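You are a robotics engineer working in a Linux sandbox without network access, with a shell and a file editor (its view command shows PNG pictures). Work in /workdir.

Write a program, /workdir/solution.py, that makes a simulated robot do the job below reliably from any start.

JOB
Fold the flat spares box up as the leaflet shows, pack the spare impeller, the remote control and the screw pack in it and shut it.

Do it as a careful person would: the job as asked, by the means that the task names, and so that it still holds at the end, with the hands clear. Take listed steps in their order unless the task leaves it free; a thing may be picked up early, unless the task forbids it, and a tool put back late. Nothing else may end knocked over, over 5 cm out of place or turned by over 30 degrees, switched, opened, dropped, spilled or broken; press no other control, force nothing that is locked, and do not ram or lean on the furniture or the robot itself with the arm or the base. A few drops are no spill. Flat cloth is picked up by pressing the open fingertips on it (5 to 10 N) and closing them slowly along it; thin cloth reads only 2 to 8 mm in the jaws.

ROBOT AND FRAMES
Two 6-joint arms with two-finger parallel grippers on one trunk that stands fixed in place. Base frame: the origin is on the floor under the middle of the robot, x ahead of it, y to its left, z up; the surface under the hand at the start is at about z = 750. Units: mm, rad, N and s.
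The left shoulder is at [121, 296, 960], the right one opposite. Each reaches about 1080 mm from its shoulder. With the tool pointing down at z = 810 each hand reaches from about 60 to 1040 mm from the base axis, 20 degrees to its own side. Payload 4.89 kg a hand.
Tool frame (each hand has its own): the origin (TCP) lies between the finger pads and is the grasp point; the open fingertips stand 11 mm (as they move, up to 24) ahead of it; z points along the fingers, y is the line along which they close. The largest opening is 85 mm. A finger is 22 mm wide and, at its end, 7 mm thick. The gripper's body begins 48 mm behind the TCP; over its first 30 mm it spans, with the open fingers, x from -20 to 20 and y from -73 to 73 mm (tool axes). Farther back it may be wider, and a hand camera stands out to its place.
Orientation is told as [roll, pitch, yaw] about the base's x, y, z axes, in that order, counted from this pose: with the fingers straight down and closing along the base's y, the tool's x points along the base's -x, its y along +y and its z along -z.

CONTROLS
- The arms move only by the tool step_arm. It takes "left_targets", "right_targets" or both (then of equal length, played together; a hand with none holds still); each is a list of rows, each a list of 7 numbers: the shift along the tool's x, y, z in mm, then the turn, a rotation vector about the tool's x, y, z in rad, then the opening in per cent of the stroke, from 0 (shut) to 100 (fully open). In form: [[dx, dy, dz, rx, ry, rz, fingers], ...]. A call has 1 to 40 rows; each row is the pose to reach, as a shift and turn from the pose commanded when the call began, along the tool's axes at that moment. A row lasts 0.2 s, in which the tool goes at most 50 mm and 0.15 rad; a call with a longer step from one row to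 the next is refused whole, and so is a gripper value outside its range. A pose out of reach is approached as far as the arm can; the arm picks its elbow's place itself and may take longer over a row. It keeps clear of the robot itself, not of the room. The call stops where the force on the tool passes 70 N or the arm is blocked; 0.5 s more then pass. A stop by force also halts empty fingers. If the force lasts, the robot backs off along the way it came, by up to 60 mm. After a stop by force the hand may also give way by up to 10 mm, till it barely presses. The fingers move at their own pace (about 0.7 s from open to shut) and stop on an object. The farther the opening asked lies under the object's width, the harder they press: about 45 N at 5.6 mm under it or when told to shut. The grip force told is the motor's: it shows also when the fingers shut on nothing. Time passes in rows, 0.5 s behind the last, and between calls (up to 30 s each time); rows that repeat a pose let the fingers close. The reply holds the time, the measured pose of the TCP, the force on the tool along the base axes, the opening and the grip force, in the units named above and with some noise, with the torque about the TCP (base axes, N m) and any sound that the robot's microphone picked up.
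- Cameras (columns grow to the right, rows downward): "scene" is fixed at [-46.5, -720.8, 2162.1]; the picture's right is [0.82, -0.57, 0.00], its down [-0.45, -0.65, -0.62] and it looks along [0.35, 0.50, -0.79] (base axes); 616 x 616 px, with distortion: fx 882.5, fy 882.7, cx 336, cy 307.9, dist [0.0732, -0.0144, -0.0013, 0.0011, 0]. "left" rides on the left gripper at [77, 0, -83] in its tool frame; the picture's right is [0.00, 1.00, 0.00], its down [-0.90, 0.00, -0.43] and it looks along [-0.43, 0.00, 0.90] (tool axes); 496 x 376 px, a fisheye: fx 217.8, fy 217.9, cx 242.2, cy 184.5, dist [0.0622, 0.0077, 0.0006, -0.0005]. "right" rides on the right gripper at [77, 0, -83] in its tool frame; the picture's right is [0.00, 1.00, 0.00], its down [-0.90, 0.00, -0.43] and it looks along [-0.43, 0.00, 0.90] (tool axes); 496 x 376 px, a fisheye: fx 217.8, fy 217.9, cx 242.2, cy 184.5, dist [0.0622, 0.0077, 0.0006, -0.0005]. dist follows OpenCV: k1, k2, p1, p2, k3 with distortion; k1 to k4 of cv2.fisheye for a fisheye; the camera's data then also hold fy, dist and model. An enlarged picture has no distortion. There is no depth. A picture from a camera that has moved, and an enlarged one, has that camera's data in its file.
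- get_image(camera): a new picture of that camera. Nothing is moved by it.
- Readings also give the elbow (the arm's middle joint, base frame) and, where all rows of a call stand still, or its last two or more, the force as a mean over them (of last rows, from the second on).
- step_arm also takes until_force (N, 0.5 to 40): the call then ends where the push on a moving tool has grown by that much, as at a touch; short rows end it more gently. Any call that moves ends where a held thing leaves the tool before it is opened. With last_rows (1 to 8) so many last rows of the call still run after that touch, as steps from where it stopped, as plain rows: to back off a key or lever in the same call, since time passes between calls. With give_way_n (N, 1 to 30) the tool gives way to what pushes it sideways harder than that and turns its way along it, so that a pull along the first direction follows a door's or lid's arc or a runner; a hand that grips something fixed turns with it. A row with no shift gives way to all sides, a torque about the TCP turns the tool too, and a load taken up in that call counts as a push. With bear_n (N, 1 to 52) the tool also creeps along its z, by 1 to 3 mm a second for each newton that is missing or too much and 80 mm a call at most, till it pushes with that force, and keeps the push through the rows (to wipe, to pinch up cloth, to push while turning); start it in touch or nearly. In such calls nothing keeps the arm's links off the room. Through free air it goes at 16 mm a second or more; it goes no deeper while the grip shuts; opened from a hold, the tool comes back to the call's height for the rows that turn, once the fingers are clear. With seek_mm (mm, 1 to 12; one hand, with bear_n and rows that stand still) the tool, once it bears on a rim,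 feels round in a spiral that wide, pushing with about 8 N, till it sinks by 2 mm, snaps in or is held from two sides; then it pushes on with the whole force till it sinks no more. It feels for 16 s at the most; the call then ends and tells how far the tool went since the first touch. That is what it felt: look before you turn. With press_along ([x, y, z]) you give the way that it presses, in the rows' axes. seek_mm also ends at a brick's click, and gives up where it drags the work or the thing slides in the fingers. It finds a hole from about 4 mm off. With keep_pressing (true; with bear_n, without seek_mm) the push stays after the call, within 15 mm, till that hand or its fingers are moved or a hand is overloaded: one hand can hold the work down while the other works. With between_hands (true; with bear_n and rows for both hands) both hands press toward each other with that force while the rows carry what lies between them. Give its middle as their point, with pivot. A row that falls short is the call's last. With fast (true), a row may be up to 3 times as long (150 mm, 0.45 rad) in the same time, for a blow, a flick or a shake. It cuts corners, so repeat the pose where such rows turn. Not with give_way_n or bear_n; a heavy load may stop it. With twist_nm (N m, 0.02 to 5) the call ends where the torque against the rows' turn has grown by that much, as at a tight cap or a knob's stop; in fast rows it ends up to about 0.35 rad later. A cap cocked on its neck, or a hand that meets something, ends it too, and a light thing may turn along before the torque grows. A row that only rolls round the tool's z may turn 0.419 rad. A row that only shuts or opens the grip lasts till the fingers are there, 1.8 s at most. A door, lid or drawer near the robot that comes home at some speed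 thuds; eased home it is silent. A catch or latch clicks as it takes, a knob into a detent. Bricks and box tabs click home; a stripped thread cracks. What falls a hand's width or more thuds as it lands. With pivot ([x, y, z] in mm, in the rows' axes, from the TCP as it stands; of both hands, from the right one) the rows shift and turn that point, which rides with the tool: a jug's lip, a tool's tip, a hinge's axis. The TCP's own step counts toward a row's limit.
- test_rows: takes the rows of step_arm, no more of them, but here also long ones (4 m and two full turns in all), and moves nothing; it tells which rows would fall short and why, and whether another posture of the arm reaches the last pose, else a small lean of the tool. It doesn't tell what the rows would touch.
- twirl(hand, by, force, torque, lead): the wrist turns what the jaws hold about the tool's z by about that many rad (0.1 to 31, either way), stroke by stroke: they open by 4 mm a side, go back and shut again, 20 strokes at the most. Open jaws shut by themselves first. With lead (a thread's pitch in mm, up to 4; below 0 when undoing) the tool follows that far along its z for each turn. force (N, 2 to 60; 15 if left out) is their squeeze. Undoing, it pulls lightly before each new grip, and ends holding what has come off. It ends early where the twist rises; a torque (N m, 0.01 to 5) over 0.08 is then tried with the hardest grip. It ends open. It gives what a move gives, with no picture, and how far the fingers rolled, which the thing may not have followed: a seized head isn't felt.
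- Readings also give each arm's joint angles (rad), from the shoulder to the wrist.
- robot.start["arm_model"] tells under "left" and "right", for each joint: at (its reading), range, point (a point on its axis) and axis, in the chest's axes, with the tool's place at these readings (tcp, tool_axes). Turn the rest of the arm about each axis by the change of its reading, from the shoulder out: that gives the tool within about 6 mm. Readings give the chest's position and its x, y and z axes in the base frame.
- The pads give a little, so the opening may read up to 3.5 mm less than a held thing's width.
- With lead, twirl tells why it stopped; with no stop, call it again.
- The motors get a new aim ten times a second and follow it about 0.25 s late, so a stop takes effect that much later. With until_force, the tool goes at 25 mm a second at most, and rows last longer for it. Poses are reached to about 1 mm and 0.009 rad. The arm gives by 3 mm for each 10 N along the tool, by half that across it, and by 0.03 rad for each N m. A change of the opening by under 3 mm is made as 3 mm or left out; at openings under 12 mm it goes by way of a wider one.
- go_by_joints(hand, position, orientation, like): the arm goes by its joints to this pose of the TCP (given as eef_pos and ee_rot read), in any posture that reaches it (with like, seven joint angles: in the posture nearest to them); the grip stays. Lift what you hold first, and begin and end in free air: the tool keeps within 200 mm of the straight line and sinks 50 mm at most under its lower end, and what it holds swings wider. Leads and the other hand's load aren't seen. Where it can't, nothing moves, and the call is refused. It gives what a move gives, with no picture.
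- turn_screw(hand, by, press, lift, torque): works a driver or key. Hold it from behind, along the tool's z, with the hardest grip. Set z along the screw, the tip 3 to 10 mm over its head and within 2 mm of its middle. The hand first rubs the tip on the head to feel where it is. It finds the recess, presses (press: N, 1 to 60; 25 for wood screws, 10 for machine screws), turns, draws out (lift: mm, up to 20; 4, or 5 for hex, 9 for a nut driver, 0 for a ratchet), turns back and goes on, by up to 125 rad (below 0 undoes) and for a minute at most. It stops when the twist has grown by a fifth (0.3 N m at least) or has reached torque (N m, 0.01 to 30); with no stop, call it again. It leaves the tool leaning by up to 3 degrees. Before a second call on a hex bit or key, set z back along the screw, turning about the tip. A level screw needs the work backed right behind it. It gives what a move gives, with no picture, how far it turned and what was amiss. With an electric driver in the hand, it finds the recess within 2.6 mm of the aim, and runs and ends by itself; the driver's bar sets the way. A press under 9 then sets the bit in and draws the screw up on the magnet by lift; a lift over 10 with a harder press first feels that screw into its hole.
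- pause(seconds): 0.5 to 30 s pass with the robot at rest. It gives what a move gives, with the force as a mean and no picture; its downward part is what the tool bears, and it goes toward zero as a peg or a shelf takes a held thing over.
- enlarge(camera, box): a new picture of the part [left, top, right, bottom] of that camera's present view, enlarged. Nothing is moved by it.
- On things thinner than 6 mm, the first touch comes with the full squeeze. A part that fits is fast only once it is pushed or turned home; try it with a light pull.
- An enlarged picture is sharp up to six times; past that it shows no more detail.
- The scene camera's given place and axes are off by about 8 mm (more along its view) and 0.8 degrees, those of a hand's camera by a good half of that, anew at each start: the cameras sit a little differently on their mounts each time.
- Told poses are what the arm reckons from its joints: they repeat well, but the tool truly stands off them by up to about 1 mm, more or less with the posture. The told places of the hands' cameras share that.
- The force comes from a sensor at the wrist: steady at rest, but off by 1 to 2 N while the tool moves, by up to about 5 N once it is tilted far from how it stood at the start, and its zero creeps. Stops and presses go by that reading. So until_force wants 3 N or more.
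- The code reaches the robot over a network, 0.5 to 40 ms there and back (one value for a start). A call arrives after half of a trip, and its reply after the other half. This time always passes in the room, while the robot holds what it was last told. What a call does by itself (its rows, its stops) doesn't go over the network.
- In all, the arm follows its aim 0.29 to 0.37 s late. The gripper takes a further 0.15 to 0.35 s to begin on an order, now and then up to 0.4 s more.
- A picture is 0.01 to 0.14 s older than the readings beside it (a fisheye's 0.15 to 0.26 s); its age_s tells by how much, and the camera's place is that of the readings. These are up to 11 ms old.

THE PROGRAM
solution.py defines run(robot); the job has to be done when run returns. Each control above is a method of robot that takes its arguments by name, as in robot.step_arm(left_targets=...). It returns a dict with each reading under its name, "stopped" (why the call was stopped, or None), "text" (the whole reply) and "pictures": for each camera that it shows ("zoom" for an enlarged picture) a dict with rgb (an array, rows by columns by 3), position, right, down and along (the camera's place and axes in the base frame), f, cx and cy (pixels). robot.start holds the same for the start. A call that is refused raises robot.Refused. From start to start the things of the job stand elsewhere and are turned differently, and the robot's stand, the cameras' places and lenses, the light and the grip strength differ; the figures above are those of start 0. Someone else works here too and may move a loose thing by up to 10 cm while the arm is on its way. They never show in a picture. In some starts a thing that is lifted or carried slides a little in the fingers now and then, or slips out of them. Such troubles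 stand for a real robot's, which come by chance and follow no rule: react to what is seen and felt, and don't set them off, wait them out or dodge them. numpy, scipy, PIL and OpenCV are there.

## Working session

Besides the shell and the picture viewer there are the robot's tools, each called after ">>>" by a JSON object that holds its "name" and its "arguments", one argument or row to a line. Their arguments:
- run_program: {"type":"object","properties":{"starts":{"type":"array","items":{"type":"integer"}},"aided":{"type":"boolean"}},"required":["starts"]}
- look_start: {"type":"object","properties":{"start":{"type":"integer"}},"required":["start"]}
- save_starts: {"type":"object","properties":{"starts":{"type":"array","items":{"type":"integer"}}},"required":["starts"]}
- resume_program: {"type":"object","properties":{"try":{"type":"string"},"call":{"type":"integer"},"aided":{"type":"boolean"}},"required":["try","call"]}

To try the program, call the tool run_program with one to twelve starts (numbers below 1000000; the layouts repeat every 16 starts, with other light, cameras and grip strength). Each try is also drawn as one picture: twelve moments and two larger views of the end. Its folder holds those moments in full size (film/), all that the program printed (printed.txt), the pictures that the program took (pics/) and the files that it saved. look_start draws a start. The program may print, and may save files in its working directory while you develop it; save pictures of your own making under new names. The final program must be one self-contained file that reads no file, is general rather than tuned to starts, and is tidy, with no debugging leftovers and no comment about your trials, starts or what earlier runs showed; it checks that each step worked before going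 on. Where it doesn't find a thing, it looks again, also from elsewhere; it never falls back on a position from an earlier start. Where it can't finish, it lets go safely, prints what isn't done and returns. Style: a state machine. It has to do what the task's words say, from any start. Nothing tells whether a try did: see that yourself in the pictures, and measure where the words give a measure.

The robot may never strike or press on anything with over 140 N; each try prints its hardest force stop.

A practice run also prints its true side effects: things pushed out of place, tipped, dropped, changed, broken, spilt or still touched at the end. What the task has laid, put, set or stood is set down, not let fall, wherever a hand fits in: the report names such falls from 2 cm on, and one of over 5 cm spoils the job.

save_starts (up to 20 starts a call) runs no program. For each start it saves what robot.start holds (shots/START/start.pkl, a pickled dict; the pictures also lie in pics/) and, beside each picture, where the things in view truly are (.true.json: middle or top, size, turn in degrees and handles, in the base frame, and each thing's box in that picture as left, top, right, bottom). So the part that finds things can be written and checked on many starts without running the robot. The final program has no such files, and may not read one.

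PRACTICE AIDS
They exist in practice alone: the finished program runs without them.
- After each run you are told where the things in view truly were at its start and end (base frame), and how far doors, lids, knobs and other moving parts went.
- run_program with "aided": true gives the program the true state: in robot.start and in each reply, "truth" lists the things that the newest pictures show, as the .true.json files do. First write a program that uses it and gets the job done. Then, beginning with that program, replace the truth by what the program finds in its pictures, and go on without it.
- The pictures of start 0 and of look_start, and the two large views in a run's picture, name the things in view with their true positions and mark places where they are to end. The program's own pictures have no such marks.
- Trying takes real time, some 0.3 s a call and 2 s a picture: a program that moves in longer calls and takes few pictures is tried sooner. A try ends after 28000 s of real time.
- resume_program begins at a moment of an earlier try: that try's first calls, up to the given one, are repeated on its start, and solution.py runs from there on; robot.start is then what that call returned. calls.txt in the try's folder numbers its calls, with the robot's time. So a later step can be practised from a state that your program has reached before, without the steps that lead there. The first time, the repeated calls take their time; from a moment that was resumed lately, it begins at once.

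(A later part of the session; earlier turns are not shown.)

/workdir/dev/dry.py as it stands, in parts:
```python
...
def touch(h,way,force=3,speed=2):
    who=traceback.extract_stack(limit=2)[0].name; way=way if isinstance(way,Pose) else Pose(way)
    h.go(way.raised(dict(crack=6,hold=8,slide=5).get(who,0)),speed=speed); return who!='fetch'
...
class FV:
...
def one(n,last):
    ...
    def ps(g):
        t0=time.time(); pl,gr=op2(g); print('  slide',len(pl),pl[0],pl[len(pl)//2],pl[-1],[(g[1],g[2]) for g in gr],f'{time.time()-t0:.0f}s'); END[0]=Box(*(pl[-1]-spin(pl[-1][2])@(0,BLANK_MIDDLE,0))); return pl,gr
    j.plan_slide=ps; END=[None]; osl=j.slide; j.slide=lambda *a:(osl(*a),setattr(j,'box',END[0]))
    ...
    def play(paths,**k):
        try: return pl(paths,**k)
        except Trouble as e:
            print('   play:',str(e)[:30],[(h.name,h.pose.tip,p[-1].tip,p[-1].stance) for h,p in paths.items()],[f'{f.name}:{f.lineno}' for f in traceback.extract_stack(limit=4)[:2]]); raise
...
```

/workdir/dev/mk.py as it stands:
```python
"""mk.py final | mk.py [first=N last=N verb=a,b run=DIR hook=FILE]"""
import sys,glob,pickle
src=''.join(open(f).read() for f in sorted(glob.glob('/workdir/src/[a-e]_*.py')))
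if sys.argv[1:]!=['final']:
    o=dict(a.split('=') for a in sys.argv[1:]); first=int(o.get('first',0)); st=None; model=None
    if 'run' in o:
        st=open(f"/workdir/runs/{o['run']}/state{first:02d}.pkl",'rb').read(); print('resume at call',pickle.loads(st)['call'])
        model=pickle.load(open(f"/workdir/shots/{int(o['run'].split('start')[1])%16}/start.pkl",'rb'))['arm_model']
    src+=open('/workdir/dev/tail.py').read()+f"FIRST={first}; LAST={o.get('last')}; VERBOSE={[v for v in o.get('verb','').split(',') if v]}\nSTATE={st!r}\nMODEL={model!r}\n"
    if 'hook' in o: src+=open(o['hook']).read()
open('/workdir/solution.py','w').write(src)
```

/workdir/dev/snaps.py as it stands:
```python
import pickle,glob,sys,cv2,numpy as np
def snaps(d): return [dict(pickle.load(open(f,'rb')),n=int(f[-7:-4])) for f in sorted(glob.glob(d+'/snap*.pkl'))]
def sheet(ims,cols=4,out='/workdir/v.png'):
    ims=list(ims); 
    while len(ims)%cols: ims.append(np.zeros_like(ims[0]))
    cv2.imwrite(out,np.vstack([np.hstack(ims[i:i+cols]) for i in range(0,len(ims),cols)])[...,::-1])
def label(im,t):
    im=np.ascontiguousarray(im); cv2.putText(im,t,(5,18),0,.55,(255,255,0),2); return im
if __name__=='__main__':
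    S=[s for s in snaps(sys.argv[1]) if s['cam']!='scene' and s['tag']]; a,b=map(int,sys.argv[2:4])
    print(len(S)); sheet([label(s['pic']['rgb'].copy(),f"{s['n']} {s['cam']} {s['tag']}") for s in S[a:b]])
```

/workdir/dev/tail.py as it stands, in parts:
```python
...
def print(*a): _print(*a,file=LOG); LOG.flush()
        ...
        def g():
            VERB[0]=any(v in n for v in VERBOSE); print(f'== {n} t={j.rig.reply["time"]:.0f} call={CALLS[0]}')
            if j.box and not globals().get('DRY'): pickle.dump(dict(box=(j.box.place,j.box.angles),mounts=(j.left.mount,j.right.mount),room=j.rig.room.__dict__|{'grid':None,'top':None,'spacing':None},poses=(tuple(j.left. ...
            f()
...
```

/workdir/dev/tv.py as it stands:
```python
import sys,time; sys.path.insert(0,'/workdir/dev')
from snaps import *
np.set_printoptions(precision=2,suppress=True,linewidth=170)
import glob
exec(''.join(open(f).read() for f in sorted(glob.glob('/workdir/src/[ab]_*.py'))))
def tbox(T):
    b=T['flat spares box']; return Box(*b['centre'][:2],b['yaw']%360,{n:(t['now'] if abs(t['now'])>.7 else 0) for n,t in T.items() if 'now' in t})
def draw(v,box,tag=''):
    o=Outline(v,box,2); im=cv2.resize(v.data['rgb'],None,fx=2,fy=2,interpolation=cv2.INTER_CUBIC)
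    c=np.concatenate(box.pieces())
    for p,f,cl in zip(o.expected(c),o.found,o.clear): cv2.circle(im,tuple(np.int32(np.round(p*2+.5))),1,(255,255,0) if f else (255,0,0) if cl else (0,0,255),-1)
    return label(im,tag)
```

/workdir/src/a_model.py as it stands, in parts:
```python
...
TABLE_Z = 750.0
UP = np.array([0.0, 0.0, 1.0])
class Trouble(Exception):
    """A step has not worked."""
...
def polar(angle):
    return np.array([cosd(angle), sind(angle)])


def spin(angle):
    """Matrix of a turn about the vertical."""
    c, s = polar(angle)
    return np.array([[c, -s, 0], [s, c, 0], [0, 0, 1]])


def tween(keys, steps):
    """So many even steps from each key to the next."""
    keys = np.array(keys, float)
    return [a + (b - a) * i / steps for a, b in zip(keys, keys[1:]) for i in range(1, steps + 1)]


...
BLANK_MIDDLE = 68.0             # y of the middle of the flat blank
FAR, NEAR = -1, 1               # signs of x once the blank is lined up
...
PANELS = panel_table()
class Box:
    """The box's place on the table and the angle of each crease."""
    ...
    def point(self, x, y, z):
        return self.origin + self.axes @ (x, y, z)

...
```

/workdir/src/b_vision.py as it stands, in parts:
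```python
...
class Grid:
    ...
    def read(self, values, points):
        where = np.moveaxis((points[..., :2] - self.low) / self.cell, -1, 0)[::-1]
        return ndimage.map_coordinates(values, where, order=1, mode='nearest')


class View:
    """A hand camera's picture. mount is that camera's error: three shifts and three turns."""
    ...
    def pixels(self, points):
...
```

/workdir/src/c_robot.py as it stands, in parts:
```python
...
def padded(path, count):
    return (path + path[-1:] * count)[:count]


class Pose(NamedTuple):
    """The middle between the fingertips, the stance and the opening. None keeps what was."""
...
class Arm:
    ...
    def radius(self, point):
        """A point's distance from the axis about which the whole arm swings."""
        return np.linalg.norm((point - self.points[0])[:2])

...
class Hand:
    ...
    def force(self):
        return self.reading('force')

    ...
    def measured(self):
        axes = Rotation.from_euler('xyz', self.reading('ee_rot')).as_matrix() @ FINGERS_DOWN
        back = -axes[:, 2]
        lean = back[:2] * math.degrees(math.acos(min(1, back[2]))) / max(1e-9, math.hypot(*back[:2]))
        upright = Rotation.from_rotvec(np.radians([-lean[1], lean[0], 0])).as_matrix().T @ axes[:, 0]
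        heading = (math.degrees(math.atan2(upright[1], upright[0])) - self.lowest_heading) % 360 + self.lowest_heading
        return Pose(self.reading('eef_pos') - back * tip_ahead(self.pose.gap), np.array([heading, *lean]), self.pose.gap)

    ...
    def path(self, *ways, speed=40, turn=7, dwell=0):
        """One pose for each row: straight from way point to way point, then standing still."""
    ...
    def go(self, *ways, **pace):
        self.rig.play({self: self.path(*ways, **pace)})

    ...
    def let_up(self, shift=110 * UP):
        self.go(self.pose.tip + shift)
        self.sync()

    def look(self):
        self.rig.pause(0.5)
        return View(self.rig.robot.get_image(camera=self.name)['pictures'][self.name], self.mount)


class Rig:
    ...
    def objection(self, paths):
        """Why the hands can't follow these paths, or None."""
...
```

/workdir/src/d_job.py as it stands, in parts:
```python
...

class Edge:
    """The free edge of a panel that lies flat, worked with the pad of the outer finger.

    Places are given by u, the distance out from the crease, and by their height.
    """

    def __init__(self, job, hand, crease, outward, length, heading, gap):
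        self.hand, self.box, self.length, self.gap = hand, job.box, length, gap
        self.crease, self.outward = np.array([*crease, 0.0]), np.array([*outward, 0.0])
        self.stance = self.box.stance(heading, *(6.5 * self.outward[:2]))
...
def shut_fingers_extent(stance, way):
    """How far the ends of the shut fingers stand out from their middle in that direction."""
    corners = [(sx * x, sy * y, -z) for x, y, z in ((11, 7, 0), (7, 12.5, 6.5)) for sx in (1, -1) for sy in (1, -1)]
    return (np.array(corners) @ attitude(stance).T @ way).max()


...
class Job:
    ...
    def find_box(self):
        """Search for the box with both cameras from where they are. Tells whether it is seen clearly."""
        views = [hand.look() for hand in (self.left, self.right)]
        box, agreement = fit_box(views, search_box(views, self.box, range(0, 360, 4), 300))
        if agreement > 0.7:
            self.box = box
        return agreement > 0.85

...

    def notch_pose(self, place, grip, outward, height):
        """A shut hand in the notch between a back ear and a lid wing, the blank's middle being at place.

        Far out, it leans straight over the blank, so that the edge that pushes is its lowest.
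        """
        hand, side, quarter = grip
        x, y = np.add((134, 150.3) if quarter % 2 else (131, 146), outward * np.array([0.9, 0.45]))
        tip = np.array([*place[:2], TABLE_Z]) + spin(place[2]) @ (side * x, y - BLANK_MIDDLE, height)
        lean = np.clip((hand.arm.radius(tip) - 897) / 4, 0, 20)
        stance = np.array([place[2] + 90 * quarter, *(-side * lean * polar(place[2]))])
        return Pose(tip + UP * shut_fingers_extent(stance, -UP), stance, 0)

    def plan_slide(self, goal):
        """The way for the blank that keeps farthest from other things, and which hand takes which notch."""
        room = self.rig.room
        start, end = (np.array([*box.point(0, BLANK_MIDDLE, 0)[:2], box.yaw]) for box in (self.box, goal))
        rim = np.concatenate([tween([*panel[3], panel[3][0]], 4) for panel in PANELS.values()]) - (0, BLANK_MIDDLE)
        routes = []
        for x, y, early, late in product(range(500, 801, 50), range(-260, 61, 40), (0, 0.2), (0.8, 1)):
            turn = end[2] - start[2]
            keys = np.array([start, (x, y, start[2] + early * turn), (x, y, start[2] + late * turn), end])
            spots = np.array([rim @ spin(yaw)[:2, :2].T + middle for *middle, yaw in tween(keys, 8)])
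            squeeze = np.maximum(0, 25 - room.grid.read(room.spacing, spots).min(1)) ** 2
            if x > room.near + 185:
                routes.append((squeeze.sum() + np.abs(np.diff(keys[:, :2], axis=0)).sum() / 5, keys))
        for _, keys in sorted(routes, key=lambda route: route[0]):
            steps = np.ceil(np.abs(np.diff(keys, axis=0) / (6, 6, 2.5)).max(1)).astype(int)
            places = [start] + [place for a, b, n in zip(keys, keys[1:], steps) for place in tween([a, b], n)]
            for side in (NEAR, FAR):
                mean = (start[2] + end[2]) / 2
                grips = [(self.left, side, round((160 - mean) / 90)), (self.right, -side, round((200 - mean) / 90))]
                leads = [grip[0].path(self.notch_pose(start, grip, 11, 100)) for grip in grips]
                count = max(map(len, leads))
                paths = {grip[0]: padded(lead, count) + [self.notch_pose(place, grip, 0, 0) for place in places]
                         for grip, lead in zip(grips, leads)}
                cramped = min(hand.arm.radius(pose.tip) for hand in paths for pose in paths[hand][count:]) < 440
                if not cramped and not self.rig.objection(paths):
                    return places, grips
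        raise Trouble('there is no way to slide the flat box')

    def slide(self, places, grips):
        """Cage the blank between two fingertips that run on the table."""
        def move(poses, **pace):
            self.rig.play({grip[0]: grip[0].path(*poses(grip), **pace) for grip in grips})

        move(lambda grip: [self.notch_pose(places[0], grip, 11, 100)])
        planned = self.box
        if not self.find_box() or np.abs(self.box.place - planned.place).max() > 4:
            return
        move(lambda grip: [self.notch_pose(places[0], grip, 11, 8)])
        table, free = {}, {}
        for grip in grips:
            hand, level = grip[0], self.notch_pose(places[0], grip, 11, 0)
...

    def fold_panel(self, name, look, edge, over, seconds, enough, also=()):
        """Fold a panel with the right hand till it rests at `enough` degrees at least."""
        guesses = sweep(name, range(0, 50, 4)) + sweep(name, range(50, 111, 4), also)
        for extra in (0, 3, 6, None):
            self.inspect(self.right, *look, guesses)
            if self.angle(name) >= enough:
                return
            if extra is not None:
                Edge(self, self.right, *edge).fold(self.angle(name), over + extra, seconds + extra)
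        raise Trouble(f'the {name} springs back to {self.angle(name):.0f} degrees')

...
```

```bash
cd /workdir && python3 - <<'EOF'
p='src/d_job.py'; s=open(p).read()
a=s.index("    def notch_pose(self"); b=s.index("    def fold_panel")
s=s[:a]+'''    def plan_slide(self, goal):
        """The way for the blank that keeps farthest from other things, and the nooks to take it by."""
        room = self.rig.room
        start, end = (np.array([*box.point(0, BLANK_MIDDLE, 0)[:2], box.yaw]) for box in (self.box, goal))
        turn, mean = end[2] - start[2], (start[2] + end[2]) / 2
        rim = np.concatenate([tween([*panel[3], panel[3][0]], 4) for panel in PANELS.values()]) - (0, BLANK_MIDDLE)
        routes = []
        for x, y, early, late in product(range(500, 801, 50), range(-260, 61, 40), (0, 0.2), (0.8, 1)):
            keys = np.array([start, (x, y, start[2] + early * turn), (x, y, start[2] + late * turn), end])
            spots = np.array([rim @ spin(yaw)[:2, :2].T + middle for *middle, yaw in tween(keys, 8)])
            squeeze = np.maximum(0, 25 - room.grid.read(room.spacing, spots).min(1)) ** 2
            if x > room.near + 185:
                routes.append((squeeze.sum() + np.abs(np.diff(keys[:, :2], axis=0)).sum() / 5, keys))
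        cages = [(Nook(self.left, sx, sy, round((160 - mean) / 90)), Nook(self.right, -sx, 1, round((200 - mean) / 90)))
                 for sy in (-1, 1) for sx in (NEAR, FAR)]
        cages.sort(key=lambda cage: sum(np.abs(nook.pose(start).stance[1:]).sum() for nook in cage))
        for _, keys in sorted(routes, key=lambda route: route[0]):
            steps = np.ceil(np.abs(np.diff(keys, axis=0) / (6, 6, 2)).max(1)).astype(int)
            places = [start] + [place for a, b, n in zip(keys, keys[1:], steps) for place in tween([a, b], n)]
            for cage in cages:
                leads = [nook.hand.path(nook.pose(start, 11, 100)) for nook in cage]
                count = max(map(len, leads))
                paths = {nook.hand: padded(lead, count) + [*map(nook.pose, places), nook.pose(end, 8, 160)]
                         for nook, lead in zip(cage, leads)}
                cramped = min(hand.arm.radius(pose.tip) for hand in paths for pose in paths[hand][count:]) < 440
                if not cramped and not self.rig.objection(paths):
                    return places, cage
        raise Trouble('there is no way to slide the flat box')

    def slide(self, places, cage):
        """Cage the blank between two fingertips that run on the table, pressing it with some 7 N."""
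        def move(poses, **pace):
            self.rig.play({nook.hand: nook.hand.path(*poses(nook), **pace) for nook in cage})

        move(lambda nook: [nook.pose(places[0], 11, 100)])
        planned = self.box
        if not self.find_box() or np.abs(self.box.place - planned.place).max() > 4:
            return
        move(lambda nook: [nook.pose(places[0], 11, 8)])
        table, free = {}, {}
        for nook in cage:
            free[nook] = nook.hand.force[2]
            if not nook.hand.touch(nook.pose(places[0], 11, -5)):
                raise Trouble('the table was not felt')
            table[nook] = nook.height(places[0])
        aim = {nook: table[nook] - 2.5 for nook in cage}
        move(lambda nook: [nook.pose(places[0], out, aim[nook]) for out in (11, 0)], speed=4)
        for first in range(1, len(places), 10):
            stretch = places[first:first + 10]
            move(lambda nook: [nook.pose(place, 0, aim[nook]) for place in stretch])
            if any(nook.height(stretch[-1]) > table[nook] + 2 for nook in cage):
                break
            for nook in cage:
                aim[nook] += np.clip((nook.hand.force[2] - free[nook] - 7) / 4, -1.5, 1.5)
        move(lambda nook: [nook.pose(stretch[-1], 8, height) for height in (aim[nook] + 2, 160)])

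'''+s[b:]
s=s.replace('''class Edge:
''','''class Nook(NamedTuple):
    """A shut hand in the nook behind an ear of the flat blank, turned by quarters against it."""
    hand: Hand
    sx: int
    sy: int
    quarters: int

    def pose(self, place, outward=0, height=0):
        """The pose when the blank's middle is at that place.

        Far out, the hand leans straight over the blank, so that the edge that pushes is its lowest.
        """
        spots = ((131, 146), (134, 150.3)) if self.sy > 0 else ((114.2, 145.5), (110.2, 149.5))
        x, y = np.add(spots[self.quarters % 2], outward * np.array([0.9, 0.45])) * (self.sx, self.sy)
        tip = np.array([*place[:2], TABLE_Z]) + spin(place[2]) @ (x, y - BLANK_MIDDLE, height)
        lean = np.clip((self.hand.arm.radius(tip) - 897) / 4, 0, 20)
        stance = np.array([place[2] + 90 * self.quarters, *(-self.sx * lean * polar(place[2]))])
        return Pose(tip + UP * shut_fingers_extent(stance, -UP), stance, 0)

    def height(self, place):
        return self.hand.measured().tip[2] - self.pose(place).tip[2]


class Edge:
''',1)
open(p,'w').write(s)
p='dev/dry.py'; s=open(p).read()
s=s.replace("[(g[1],g[2]) for g in gr]","[tuple(g[1:]) for g in gr],[g.pose(pl[0]).stance[1:] for g in gr]")
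open(p,'w').write(s)
EOF
time python3 dev/dry.py "range(16)" 2 2>&1 | cut -c1-200 | grep -v "ok\|^start" | sed 's/array//g'
```

```text
  slide 62 [537.  33. 125.] [600. -20. 165.] [ 613. -188.  180.] [(1, -1, 0), (-1, 1, 1)] [([ 0., -0.]), ([-0.,  0.])] 0s
  slide 141 [503.  29.  23.] [ 650. -260.   65.] [ 617. -188.  180.] [(1, 1, 1), (-1, 1, 1)] [([-0., -0.]), ([0., 0.])] 2s
  slide 38 [730. -84. 196.] [ 618. -132.  196.] [ 620. -188.  180.] [(1, -1, 0), (-1, 1, 0)] [([0., 0.]), ([-0., -0.])] 0s
  slide 58 [591.  48. 156.] [573. -23. 177.] [ 620. -188.  180.] [(-1, -1, 0), (1, 1, 0)] [([-0.,  0.]), ([ 0., -0.])] 0s
  slide 34 [565.  -3. 178.] [ 585. -103.  178.] [ 597. -188.  180.] [(1, -1, 0), (-1, 1, 0)] [([ 0., -0.]), ([-0.,  0.])] 0s
  slide 39 [567.   2. 186.] [ 587. -109.  186.] [ 620. -188.  180.] [(-1, -1, 0), (1, 1, 0)] [([-0., -0.]), ([0., 0.])] 0s
  slide 93 [615. -13.  56.] [650. -60. 132.] [ 620. -188.  180.] [(1, 1, 0), (-1, 1, 1)] [([-0., -0.]), ([0., 0.])] 0s
  slide 35 [575. -94. 167.] [566. -89. 180.] [ 620. -188.  180.] [(1, -1, 0), (-1, 1, 0)] [([ 0., -0.]), ([-0.,  0.])] 0s
  slide 78 [559.  68.  96.] [ 597. -162.  112.] [ 620. -188.  180.] [(1, -1, 0), (-1, 1, 1)] [([ 0., -0.]), ([-0.,  0.])] 0s
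  slide 126 [749.  34.  15.] [650.  60. 107.] [ 624. -188.  180.] [(1, 1, 1), (-1, 1, 1)] [([-0., -0.]), ([0., 0.])] 1s
  slide 61 [807. -82. 190.] [630. -63. 188.] [ 620. -188.  180.] [(-1, -1, 0), (1, 1, 0)] [([-0., -0.]), ([0., 0.])] 0s
  slide 131 [768.  70.  11.] [650.  60. 100.] [ 628. -188.  180.] [(1, 1, 1), (-1, 1, 1)] [([-0., -0.]), ([0., 0.])] 1s
  slide 48 [683.  53. 163.] [600. -60. 175.] [ 620. -188.  180.] [(1, -1, 0), (-1, 1, 0)] [([ 0., -0.]), ([-0.,  0.])] 0s
  slide 32 [ 784. -104.  180.] [ 691. -129.  180.] [ 628. -188.  180.] [(1, -1, 0), (-1, 1, 0)] [([ 0., -0.]), ([-0.,  0.])] 0s
  slide 110 [596.  -1.  49.] [ 650. -260.   97.] [ 620. -188.  180.] [(1, 1, 1), (-1, 1, 1)] [([-0., -0.]), ([0., 0.])] 0s
  slide 66 [705.  10. 209.] [602.   2. 185.] [ 620. -188.  180.] [(-1, -1, 0), (1, 1, 0)] [([-0., -0.]), ([0., 0.])] 0s
real	0m20.073s
user	0m19.532s
sys	0m0.258s
```

```bash
cd /workdir && python3 dev/dry.py "[11]" | tail -1; python3 dev/mk.py verb=pack,shut,lock
```

```text
  FAIL the side walls an arm would come too near the other, a wall or the leaflet
```

>>> {"name": "run_program", "arguments": {
  "starts": [11],
  "aided": true
}}

```text
start 11: the program ran to its end; ended at 1787 s after 1311 calls; force stops 2, the hardest at 70 N; side effects: none; picture: runs/044_start11/film.png
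truly, at the start (base frame, mm): flat spares box middle [781.0, 3.0, 751.0], turned 11.0 degrees; spare impeller middle [993.0, 388.0, 760.0], turned -90.0 degrees; flat spares box inside top [781.0, 4.0, 753.0], turned 11.0 degrees; remote control middle [828.0, 405.0, 758.0], turned -61.0 degrees; screw pack middle [748.0, 423.0, 760.0], turned 88.0 degrees; flat spares box lid flap middle [722.0, 307.0, 751.0], turned to 0.0 degrees (shut 90.0, open 0.0); flat spares box left side middle [655.0, -22.0, 751.0], turned to 0.0 degrees (shut 90.0, open 0.0); flat spares box left front ear middle [676.0, -128.0, 751.0], turned to -0.0 degrees (shut 90.0, open 0.0); flat spares box left back ear middle [635.0, 84.0, 751.0], turned to 0.0 degrees (shut 90.0, open 0.0); flat spares box left lid wing middle [625.0, 191.0, 751.0], turned to 0.0 degrees (shut 90.0, open 0.0); flat spares box lid middle [741.0, 210.0, 751.0], turned to 0.0 degrees (shut 90.0, open 0.0); flat spares box front wall middle [802.0, -104.0, 751.0], turned to -0.0 degrees (shut 90.0, open 0.0); flat spares box back wall middle [760.0, 109.0, 751.0], turned to -0.0 degrees (shut 90.0, open 0.0); flat spares box right lid wing middle [855.0, 236.0, 751.0], turned to 0.0 degrees (shut 90.0, open 0.0); flat spares box wall top middle [808.0, -133.0, 751.0], turned to -0.0 degrees (shut 90.0, open 0.0); flat spares box inner wall middle [813.0, -162.0, 751.0], turned to -0.0 degrees (shut 90.0, open 0.0)
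truly, at the end (base frame, mm): flat spares box middle [645.0, -119.0, 751.0], turned 178.0 degrees; spare impeller middle [1089.0, 424.0, 760.0], turned -54.0 degrees; flat spares box inside top [645.0, -121.0, 753.0], turned 178.0 degrees; remote control middle [828.0, 405.0, 758.0], turned -61.0 degrees; screw pack middle [748.0, 423.0, 760.0], turned 88.0 degrees; flat spares box lid flap middle [637.0, -377.0, 878.0], turned to 62.3 degrees (shut 90.0, open 0.0); flat spares box right lid wing middle [543.0, -302.0, 836.0], turned to 93.1 degrees (shut 90.0, open 0.0); flat spares box lid middle [639.0, -312.0, 817.0], turned to -0.6 degrees (shut 90.0, open 0.0); flat spares box left lid wing middle [735.0, -308.0, 836.0], turned to 93.5 degrees (shut 90.0, open 0.0); flat spares box back wall middle [642.0, -223.0, 765.0], turned to 30.8 degrees (shut 90.0, open 0.0); flat spares box right back ear middle [570.0, -197.0, 779.0], turned to 84.6 degrees (shut 90.0, open 0.0); flat spares box left back ear middle [716.0, -201.0, 779.0], turned to 86.3 degrees (shut 90.0, open 0.0); flat spares box right side middle [543.0, -115.0, 778.0], turned to 88.8 degrees (shut 90.0, open 0.0); flat spares box wall top middle [648.0, -40.0, 805.0], turned to 81.5 degrees (shut 90.0, open 0.0); flat spares box left side middle [747.0, -122.0, 778.0], turned to 88.8 degrees (shut 90.0, open 0.0); flat spares box front wall middle [648.0, -37.0, 778.0], turned to 89.5 degrees (shut 90.0, open 0.0)
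truly, parts that move: flat spares box lid flap turns from 90 (shut) to 0 (open) degrees: 0 at the start, 0 to 111 on the way, 62.3 at the end; flat spares box left side turns from 90 (shut) to 0 (open) degrees: 0 at the start, 0 to 146.6 on the way, 88.8 at the end; flat spares box left front ear turns from 90 (shut) to 0 (open) degrees: -0 at the start, -27.9 to 136.9 on the way, 89.6 at the end; flat spares box left back ear turns from 90 (shut) to 0 (open) degrees: 0 at the start, -27.9 to 147 on the way, 86.3 at the end; flat spares box left lid wing turns from 90 (shut) to 0 (open) degrees: 0 at the start, 0 to 158 on the way, 93.5 at the end; flat spares box lid turns from 90 (shut) to 0 (open) degrees: 0 at the start, -0.6 to 11.3 on the way, -0.6 at the end; flat spares box front wall turns from 90 (shut) to 0 (open) degrees: -0 at the start, -0 to 91 on the way, 89.5 at the end; flat spares box back wall turns from 90 (shut) to 0 (open) degrees: -0 at the start, -0.1 to 33 on the way, 30.8 at the end
```

```bash
cd /workdir && cat > dev/lg.sh <<'EOF'
#!/bin/bash
# lg.sh RUN : log without the verbose lines
grep -v "^     t=" /workdir/runs/$1/log.txt | sed 's/array//g; s/  */ /g' | cut -c1-${2:-170}
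EOF
chmod +x dev/lg.sh; dev/lg.sh 044_start11 | head -90; wc -l runs/044_start11/log.txt
```

```text
== finding the flat box t=0 call=0
 survey #12 t=28 [780.7 2.7 11.1] err[-0.3 -0.3 0.1] ag0.99
== lining the flat box up t=28 call=29
 find_bo #14 t=31 [780.5 2.5 11.1] err[-0.5 -0.5 0.1] ag0.99
 find_bo #16 t=37 [781.2 2.8 11. ] err[ 0.2 -0.2 0. ] ag0.98
 play: stopped in row 10 (right hand): the force on the tool passed [('left', ([575.8, -41.4, 746.8]), ([176.6, 0. , 0. ])), ('right', ([ 559.9, -308.9, 748.9]), ([176.6,
 ! stopped in row 10 (right hand): the force on the tool passed its limit at 70 N (the readings are from after the stop); the commanded pose is now the measured on
lining the flat box up: stopped in row 10 (right hand): the force on the tool passed its limit at 70 N (the readings are from after the stop); the commanded pose is now t
 find_bo #18 t=77 [ 720. -199.2 80.8] err[-1. -0.2 -0.2] ag0.98
== lining the flat box up t=77 call=61
 find_bo #20 t=80 [ 720. -199.2 80.8] err[-1. -0.2 -0.2] ag0.99
 find_bo #22 t=86 [ 720.5 -199.1 80.7] err[-0.5 -0.1 -0.3] ag1.00
 play: stopped in row 8 (right hand): the force on the tool passed [('left', ([557.4, -58.9, 748. ]), ([96.6, 0. , 0. ])), ('right', ([ 583.7, -322.6, 747.5]), ([186.6, 0
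 ! stopped in row 8 (right hand): the force on the tool passed its limit at 70 N (the readings are from after the stop); the commanded pose is now the measured one
lining the flat box up: stopped in row 8 (right hand): the force on the tool passed its limit at 70 N (the readings are from after the stop); the commanded pose is now th
 find_bo #24 t=108 [ 720.9 -191.6 86.1] err[-0.1 0.4 0.1] ag0.99
== lining the flat box up t=108 call=86
 find_bo #26 t=110 [ 720.9 -191.6 86.1] err[-0.1 0.4 0.1] ag0.99
 find_bo #28 t=116 [ 721.1 -191.9 86.1] err[0.1 0.1 0.1] ag0.99
 find_bo #30 t=141 [ 638.4 -116.9 177.7] err[-0.6 0.1 -0.3] ag1.00
== the side walls t=141 call=109
 inspect #31 t=153 [ 639.1 -116.4 177.6] err[ 0.1 0.6 -0.4] ag1.00
 inspect #32 t=189 [ 638.9 -116.6 177.4] err[-0.1 0.4 0.4] ag0.97 ls=87/86 lfe=-12/-12 lbe=-12/-12
 inspect #33 t=200 [ 638.9 -116.6 177.4] err[-0.1 0.4 0.4] ag1.00
 inspect #34 t=235 [ 641.6 -117.5 177.8] err[-0.4 0.5 -0.2] ag0.99 rs=87/86 rfe=-13/-13 rbe=-12/-13
== the front ears t=239 call=155
 inspect #35 t=251 [ 641.9 -118.6 177.8] err[-0.1 -0.6 -0.2] ag0.98
 inspect #36 t=289 [ 642.2 -118.4 178.1] err[-0.8 -0.4 0.1] ag0.98 ls=83/82 lfe=84/80 rs=82/82 rfe=84/81
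== the front wall t=289 call=174
 inspect #37 t=291 [ 642.3 -118.8 178. ] err[-0.7 -0.8 0. ] ag0.96
 inspect #38 t=321 [ 642.7 -119.3 178.1] err[-0.3 -0.3 0.1] ag0.97 fw=47/46 wt=4/8 iw=14/10
== locking the inner wall t=321 call=190
 ! heard: click, click
 inspect #39 t=373 [ 642.9 -118.2 178.3] err[-0.1 -0.2 0.3] ag0.98 fw=90/90 wt=32/82 iw=51/98 ls=89/89 rs=89/89
== the back ears t=376 call=218
 inspect #40 t=388 [ 643.5 -117.4 178.2] err[0.5 0.6 0.2] ag1.00 wt=83/82 iw=97/98 lfe=90/90 rfe=90/90
 inspect #41 t=427 [ 644.1 -117.4 178.2] err[0.1 0.6 0.2] ag1.00 lbe=84/86 rbe=84/85
== the lid flap t=429 call=238
 inspect #42 t=439 [ 643.7 -117.9 178.2] err[-0.3 0.1 0.2] ag1.00
 inspect #43 t=470 [ 643.9 -117.8 178.2] err[-0.1 0.2 0.2] ag1.00 lf=63/62
== the lid wings t=470 call=259
 inspect #44 t=484 [ 643.7 -117.7 178.2] err[-0.3 0.3 0.2] ag0.98
 inspect #45 t=518 [ 643.8 -118.2 178.2] err[-0.2 -0.2 0.2] ag0.98 llw=94/94
 inspect #46 t=528 [ 643.7 -118. 178.2] err[-0.3 0. 0.2] ag0.99
 inspect #47 t=563 [ 644.8 -118.4 178.4] err[-0.2 -0.4 0.4] ag0.98 rlw=94/93
== the back wall t=564 call=304
 inspect #48 t=577 [ 645.6 -118.7 178.3] err[ 0.6 -0.7 0.3] ag1.00
 inspect #49 t=599 [ 646. -118.8 178. ] err[1. 0.2 0. ] ag0.99 bw=32/33
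== packing t=599 call=321
 inspect #50 t=606 [ 645. -119. 178.1] err[ 0. -0. 0.1] ag1.00
 spare #51 1.23 None true[993.0, 388.0, 760.0] -90.0 tilt0
 spare #52 1.37 [994. 391. 41.5] true[993.0, 388.0, 760.0] -90.0 tilt0
 spare #53 1.52 [995. 391. 40.] true[993.0, 388.0, 760.0] -90.0 tilt0
 play: stopped in row 2 (left hand): the held thing left the tool; [('left', ([997.7, 375.7, 755. ]), ([190. , -11.8, -2.1]))] pack
 ! stopped in row 2 (left hand): the held thing left the tool; the commanded pose is now the measured one
spare impeller: stopped in row 2 (left hand): the held thing left the tool; the commanded pose is now the measured one
 inspect #54 t=632 [ 644.9 -119.2 178.1] err[-0.1 -0.2 0.1] ag1.00
 spare #55 1.21 None true[993.0, 388.0, 760.0] -80.0 tilt0
 spare #56 1.34 [994. 391. 50.] true[993.0, 388.0, 760.0] -80.0 tilt0
 spare #57 1.37 [1072. 441. 51.5] true[1072.0, 440.0, 760.0] -81.0 tilt0
 spare #58 1.51 [1073. 442. 48.5] true[1072.0, 440.0, 760.0] -81.0 tilt0
 play: stopped in row 1 (left hand): the held thing left the tool; [('left', ([1077.9, 427.3, 758. ]), ([198.5, -28.4, -9.5]))] pack
 ! stopped in row 1 (left hand): the held thing left the tool; the commanded pose is now the measured one
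spare impeller: stopped in row 1 (left hand): the held thing left the tool; the commanded pose is now the measured one
 inspect #59 t=658 [ 645. -118.9 178.1] err[-0. 0.1 0.1] ag1.00
 spare #60 1.19 None true[1070.0, 440.0, 760.0] -74.0 tilt0
 spare #61 1.20 None true[1070.0, 440.0, 760.0] -74.0 tilt0
 spare #63 1.28 [1069. 439. 57.] true[1070.0, 440.0, 760.0] -74.0 tilt0
 spare #64 1.51 [1070. 443. 58.5] true[1070.0, 440.0, 760.0] -74.0 tilt0
spare impeller: the fingers shut on nothing
 inspect #65 t=715 [ 645. -119.3 178.1] err[ 0. -0.3 0.1] ag0.99
 spare #66 1.20 None true[1080.0, 431.0, 760.0] -56.0 tilt0
 spare #69 1.20 None true[1080.0, 431.0, 760.0] -56.0 tilt0
 spare #70 1.18 None true[1080.0, 431.0, 760.0] -56.0 tilt0
 spare #71 1.13 None true[1080.0, 431.0, 760.0] -56.0 tilt0
spare impeller: it is not in sight
 inspect #72 t=742 [ 644.7 -119.2 178.1] err[-0.3 -0.2 0.1] ag1.00
 spare #73 1.22 None true[1080.0, 431.0, 760.0] -56.0 tilt0
 spare #76 1.19 None true[1080.0, 431.0, 760.0] -56.0 tilt0
 spare #77 1.13 None true[1080.0, 431.0, 760.0] -56.0 tilt0
 spare #78 1.13 None true[1080.0, 431.0, 760.0] -56.0 tilt0
spare impeller: it is not in sight
 inspect #79 t=767 [ 644.9 -119.2 178.1] err[-0.1 -0.2 0.1] ag1.00
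 spare #80 1.19 None true[1080.0, 431.0, 760.0] -56.0 tilt0
 spare #81 1.11 None true[1080.0, 431.0, 760.0] -56.0 tilt0
 spare #83 1.14 None true[1080.0, 431.0, 760.0] -56.0 tilt0
 spare #84 1.13 None true[1080.0, 431.0, 760.0] -56.0 tilt0
 spare #85 1.14 None true[1080.0, 431.0, 760.0] -56.0 tilt0
spare impeller: it is not in sight
 inspect #86 t=792 [ 644.8 -119.1 178.1] err[-0.2 -0.1 0.1] ag0.99 lbe=87/86
721 runs/044_start11/log.txt
```

```bash
cd /workdir
awk '/== packing/{f=1} f' runs/044_start11/log.txt | sed 's/array//g; s/  */ /g' | cut -c1-150 | sed -n '5,22p;30,38p' ; python3 - <<'EOF'
exec(open('/workdir/dev/tv.py').read())
S={s['n']:s for s in snaps('/workdir/runs/044_start11') if s['n'] in (51,53,58,64,66)}
ims=[]
for n in (53,58,64):
    s=S[n]; v=View(s['pic'],s['mount']); t=s['truth']['spare impeller']; c=v.pixels(np.array(t['centre'])).astype(int)
    im=cv2.resize(s['pic']['rgb'][max(0,c[1]-90):c[1]+90,c[0]-90:c[0]+90],(400,400),interpolation=cv2.INTER_CUBIC); ims.append(label(im,str(n)))
sheet(ims,3)
EOF
```

```text
 inspect #50 t=606 [ 645. -119. 178.1] err[ 0. -0. 0.1] ag1.00
 t=610 l [-101.5 -412.9 208.8] F[-0. 0.4 0.5] g0/33
 spare #51 1.23 None true[993.0, 388.0, 760.0] -90.0 tilt0
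 t=612 l [-180.1 -474.6 208.9] F[0.5 0.1 0.8] g0/32
 spare #52 1.37 [994. 391. 41.5] true[993.0, 388.0, 760.0] -90.0 tilt0
 t=615 l [-336.4 -505.4 64. ] F[0.6 0. 0.6] g85/0
 spare #53 1.52 [995. 391. 40.] true[993.0, 388.0, 760.0] -90.0 tilt0
 t=617 l [-336.7 -505.1 36.1] F[0.4 0. 1.1] g85/0
 t=620 l [-336.9 -504.8 4.2] F[0.3 0.3 0.9] g85/1
 t=621 l [-337.3 -505. 6.5] F[1.5 1.1 3.8] g70/35
 play: stopped in row 2 (left hand): the held thing left the tool; [('left', ([997.7, 375.7, 755. ]), ([190. , -11.8, -2.1]))] pack
 ! stopped in row 2 (left hand): the held thing left the tool; the commanded pose is now the measured one
 t=622 l [-337.1 -504.5 4.6] F[-0.6 0.8 1.8] g72/21
spare impeller: stopped in row 2 (left hand): the held thing left the tool; the commanded pose is now the measured one
 t=623 l [-337. -504.4 5. ] F[-0.1 -0.1 1.3] g71/17
 t=624 l [-337.1 -504.7 4.5] F[0.4 0.5 0.6] g84/0
 t=625 l [-331. -503.7 33.4] F[0.6 0.3 0.4] g84/0
 t=627 l [-331.2 -503.4 159. ] F[0.4 0.5 0.4] g84/0
 spare #57 1.37 [1072. 441. 51.5] true[1072.0, 440.0, 760.0] -81.0 tilt0
 t=643 l [-413.5 -560.1 68.1] F[0.5 0.3 1.5] g85/0
 spare #58 1.51 [1073. 442. 48.5] true[1072.0, 440.0, 760.0] -81.0 tilt0
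 t=645 l [-414.5 -560.5 40.2] F[0.5 0.6 1.7] g85/0
 t=647 l [-414.5 -560.5 8.7] F[1.1 0.1 2.2] g85/0
 play: stopped in row 1 (left hand): the held thing left the tool; [('left', ([1077.9, 427.3, 758. ]), ([198.5, -28.4, -9.5]))] pack
 ! stopped in row 1 (left hand): the held thing left the tool; the commanded pose is now the measured one
 t=649 l [-414.5 -560.8 8.9] F[0.7 0.3 1.5] g70/0
spare impeller: stopped in row 1 (left hand): the held thing left the tool; the commanded pose is now the measured one
```

View /workdir/v.png

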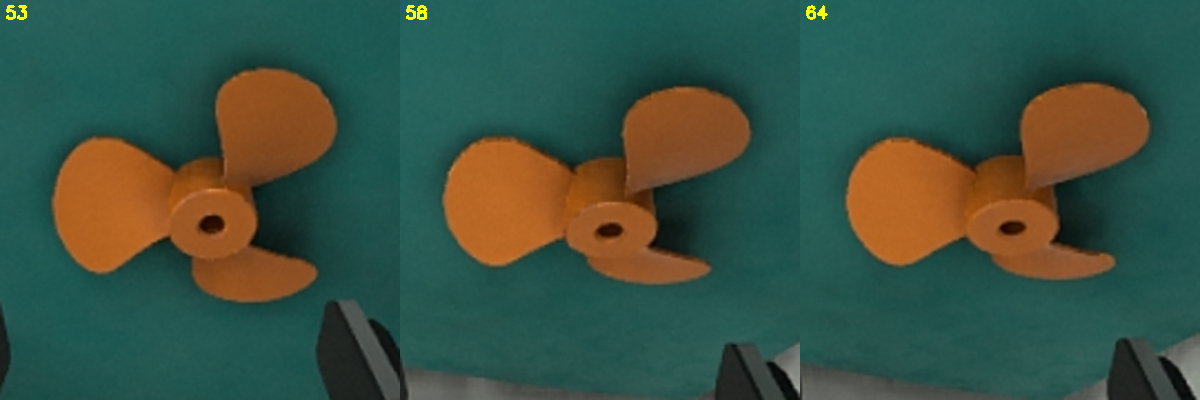

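```bash
cd /workdir && cat > dev/h1.py <<'EOF'
def hook(j):
    def test():
        h=j.right; j.left.go(Pose(gap=0))
        h.go(Pose((600,-420,900),(180,0,0),0))
        for r,d,v,hd,lean,ang in [(400,1,5,180,0,0),(400,1,5,270,0,0),(400,2.5,2,180,0,0),(400,2.5,2,270,0,0),(400,2.5,5,180,0,0),(400,2.5,5,270,0,0),
              (400,2.5,5,180,8,0),(400,2.5,5,270,8,0),(400,2.5,5,180,0,-45),(400,2.5,5,180,0,-70),(480,2.5,5,180,0,0),(480,2.5,5,270,0,0),(480,1,5,180,0,0),(480,2.5,2,180,0,0),(560,2.5,5,180,0,0),(560,2.5,5,270,0,0),(640,2.5,5,180,0,0),(640,2.5,5,270,0,0)]:
            p=np.array([60.+r,-420,750]); st=np.array([hd,lean,0.])
            h.go(Pose(p+UP*12,st,0)); f0=h.force; h.touch(p-6*UP); z=h.measured().tip[2]; p[2]=z-d
            h.go(p,dwell=1); f1=h.force-f0
            try: res=h.touch(p+np.append(60*polar(ang),0),force=25,speed=v)
            except Trouble as e: res=str(e)[-90:-75]
            print(r,d,v,hd,lean,ang,'F0',f1[2].round(1),'stop' if res is True else res,(h.measured().tip-p),h.force-f0)
            h.let_up(UP*14)
    j.states=[('test',test)]
EOF
python3 dev/mk.py hook=dev/h1.py
```

```text
(no output)
```

>>> {"name": "run_program", "arguments": {
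  "starts": [3]
}}

```text
start 3: the program ran to its end; ended at 166 s after 97 calls; force stops 5, the hardest at 87 N; side effects: none; picture: runs/045_start3/film.png
truly, at the start (base frame, mm): flat spares box middle [619.0, 110.0, 751.0], turned 156.0 degrees; spare impeller middle [980.0, 269.0, 760.0], turned -56.0 degrees; flat spares box inside top [618.0, 108.0, 753.0], turned 156.0 degrees; remote control middle [641.0, 405.0, 758.0], turned -117.0 degrees; screw pack middle [742.0, 425.0, 760.0], turned 108.0 degrees; flat spares box right front ear middle [545.0, 260.0, 751.0], turned to -0.0 degrees (shut 90.0, open 0.0); flat spares box lid middle [533.0, -83.0, 751.0], turned to 0.0 degrees (shut 90.0, open 0.0); flat spares box back wall middle [575.0, 11.0, 751.0], turned to -0.0 degrees (shut 90.0, open 0.0); flat spares box left lid wing middle [639.0, -134.0, 751.0], turned to 0.0 degrees (shut 90.0, open 0.0); flat spares box right lid wing middle [425.0, -39.0, 751.0], turned to 0.0 degrees (shut 90.0, open 0.0); flat spares box left back ear middle [692.0, -40.0, 751.0], turned to 0.0 degrees (shut 90.0, open 0.0); flat spares box lid flap middle [493.0, -173.0, 751.0], turned to 0.0 degrees (shut 90.0, open 0.0); flat spares box right back ear middle [458.0, 64.0, 751.0], turned to 0.0 degrees (shut 90.0, open 0.0); flat spares box inner wall middle [687.0, 263.0, 751.0], turned to -0.0 degrees (shut 90.0, open 0.0); flat spares box wall top middle [675.0, 236.0, 751.0], turned to -0.0 degrees (shut 90.0, open 0.0); flat spares box front wall middle [663.0, 209.0, 751.0], turned to -0.0 degrees (shut 90.0, open 0.0)
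truly, at the end (base frame, mm): flat spares box middle [619.0, 110.0, 751.0], turned 156.0 degrees; spare impeller middle [980.0, 269.0, 760.0], turned -56.0 degrees; flat spares box inside top [618.0, 108.0, 753.0], turned 156.0 degrees; remote control middle [641.0, 405.0, 758.0], turned -117.0 degrees; screw pack middle [742.0, 425.0, 760.0], turned 108.0 degrees; flat spares box front wall middle [663.0, 209.0, 751.0], turned to -0.0 degrees (shut 90.0, open 0.0); flat spares box wall top middle [675.0, 236.0, 751.0], turned to -0.0 degrees (shut 90.0, open 0.0); flat spares box inner wall middle [687.0, 263.0, 751.0], turned to -0.0 degrees (shut 90.0, open 0.0); flat spares box right front ear middle [545.0, 260.0, 751.0], turned to -0.0 degrees (shut 90.0, open 0.0); flat spares box right side middle [502.0, 162.0, 751.0], turned to 0.0 degrees (shut 90.0, open 0.0); flat spares box left front ear middle [779.0, 156.0, 751.0], turned to -0.0 degrees (shut 90.0, open 0.0); flat spares box left lid wing middle [639.0, -134.0, 751.0], turned to 0.0 degrees (shut 90.0, open 0.0); flat spares box lid flap middle [493.0, -173.0, 751.0], turned to 0.0 degrees (shut 90.0, open 0.0); flat spares box left side middle [736.0, 58.0, 751.0], turned to 0.0 degrees (shut 90.0, open 0.0); flat spares box back wall middle [575.0, 11.0, 751.0], turned to -0.0 degrees (shut 90.0, open 0.0); flat spares box right back ear middle [458.0, 64.0, 751.0], turned to 0.0 degrees (shut 90.0, open 0.0)
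truly, parts that move: flat spares box right front ear turns from 90 (shut) to 0 (open) degrees: -0 at the start, -0 to -0 on the way, -0 at the end; flat spares box lid turns from 90 (shut) to 0 (open) degrees: 0 at the start, 0 to 0 on the way, 0 at the end; flat spares box back wall turns from 90 (shut) to 0 (open) degrees: -0 at the start, -0 to -0 on the way, -0 at the end; flat spares box left lid wing turns from 90 (shut) to 0 (open) degrees: 0 at the start, 0 to 0 on the way, 0 at the end; flat spares box right lid wing turns from 90 (shut) to 0 (open) degrees: 0 at the start, 0 to 0 on the way, 0 at the end; flat spares box left back ear turns from 90 (shut) to 0 (open) degrees: 0 at the start, 0 to 0 on the way, 0 at the end; flat spares box lid flap turns from 90 (shut) to 0 (open) degrees: 0 at the start, 0 to 0 on the way, 0 at the end; flat spares box right back ear turns from 90 (shut) to 0 (open) degrees: 0 at the start, 0 to 0 on the way, 0 at the end
```

```bash
cd /workdir && dev/lg.sh 045_start3 | grep -v "play:"
```

```text
400 1 5 180 0 0 F0 2.0 stop [47.6 0.5 1.2] [1.1 0.9 1.1]
400 1 5 270 0 0 F0 3.0 False [60.4 0.5 1. ] [-0.1 0. 2.1]
400 2.5 2 180 0 0 F0 6.6 stop [7.3 0.2 2.6] [1.5 2. 3.5]
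 ! stopped in row 6 (right hand): the force on the tool passed its limit at 70 N (the readings are from after the stop); the commanded pose is now the measured one
400 2.5 2 270 0 0 F0 9.6 at 70 N (the re [ 7.9 -0.1 2.5] [-1.2 -0.1 6.7]
 ! stopped in row 3 (right hand): the force on the tool passed its limit at 71 N (the readings are from after the stop); the commanded pose is now the measured one
400 2.5 5 180 0 0 F0 10.0 at 71 N (the re [ 2.1 -0.2 2.4] [ 1.3 -0.2 0.3]
 ! stopped in row 5 (right hand): the force on the tool passed its limit at 87 N (the readings are from after the stop); the commanded pose is now the measured one
400 2.5 5 270 0 0 F0 5.6 at 87 N (the re [16.4 -0.1 2.8] [-1.3 -0.5 1.4]
400 2.5 5 180 8 0 F0 5.5 stop [ 4.1 -0.3 2.4] [1.9 0.8 4. ]
400 2.5 5 270 8 0 F0 8.1 stop [4.7 0.1 2.3] [ 3.5 -0.2 3.9]
 ! stopped in row 3 (right hand): the force on the tool passed its limit at 74 N (the readings are from after the stop); the commanded pose is now the measured one
400 2.5 5 180 0 -45 F0 6.4 at 74 N (the re [ 3.9 -4.1 2.2] [0.3 0.4 0.1]
 ! stopped in row 3 (right hand): the force on the tool passed its limit at 70 N (the readings are from after the stop); the commanded pose is now the measured one
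400 2.5 5 180 0 -70 F0 5.1 at 70 N (the re [ 0.9 -4.2 2.5] [-0.4 -0.8 0. ]
480 2.5 5 180 0 0 F0 5.8 stop [ 9.7 -0.4 2.8] [ 3.1 -0.2 3.7]
480 2.5 5 270 0 0 F0 6.2 stop [ 6.5 -0.4 2.6] [1.2 0.5 2.7]
480 1 5 180 0 0 F0 3.1 False [60.5 -0.4 0.8] [-1.7 -0.3 3.6]
480 2.5 2 180 0 0 F0 8.3 stop [ 5.8 -0.4 2.3] [2.3 0. 3.4]
560 2.5 5 180 0 0 F0 4.4 stop [24.7 0.3 2.4] [1.7 0.4 2.7]
560 2.5 5 270 0 0 F0 4.1 stop [48.5 0.3 2.6] [3.1 0.7 3.6]
640 2.5 5 180 0 0 F0 6.5 stop [ 7.6 -0.4 2.5] [2. 0.9 5.4]
640 2.5 5 270 0 0 F0 4.7 False [59.2 0.7 2.7] [-5.3 0.5 6. ]
The box is folded, packed and shut.
```

```bash
cd /workdir
cat > dev/h1.py <<'EOF'
def hook(j):
    def test():
        j.left.go(Pose(gap=0)); j.right.go(Pose(gap=0))
        V=[h.look() for h in (j.left,j.right)]; t=TR['flat spares box']; j.box=Box(*t['centre'][:2],t['yaw']%360)
        sg=-1
        for d,sx,sy,q in [(-1,-1,-1,0),(-.4,-1,-1,0),(0,-1,-1,0),(.6,-1,-1,0),(-1,1,1,1),(-.4,1,1,1),(0,1,1,1),(.6,1,1,1)]:
            b=j.box; start=np.array([*b.point(0,68,0)[:2],b.yaw]); end=start+np.array([0,50,-14])*sg; sg=-sg
            places=[start]+tween([start,end],10); cage=(Nook(j.left,sx,sy,0),Nook(j.right,-sx,1,q))
            def move(poses,**pace): j.rig.play({n.hand:n.hand.path(*poses(n),**pace) for n in cage})
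            move(lambda n:[n.pose(start,11,60),n.pose(start,11,8)]); tb={}
            for n in cage: n.hand.touch(n.pose(start,11,-5)); tb[n]=n.height(start)
            move(lambda n:[n.pose(start,o,tb[n]-d) for o in (11,0)],speed=4); h0=[n.height(start)-tb[n] for n in cage]
            move(lambda n:[n.pose(p,0,tb[n]-d) for p in places[1:]]); h1=[n.height(end)-tb[n] for n in cage]; F=[n.hand.force for n in cage]
            move(lambda n:[n.pose(end,8,z) for z in (2,100)])
            j.left.look(); t=TR['flat spares box']; j.box=b=Box(*t['centre'][:2],t['yaw']%360)
            print(d,sx,sy,q,np.array([*tb.values()]),np.array(h0),np.array(h1),*F,'err',np.array([*b.point(0,68,0)[:2],b.yaw])-end)
    j.states=[('test',test)]
EOF
python3 dev/mk.py hook=dev/h1.py
```

```text
(no output)
```

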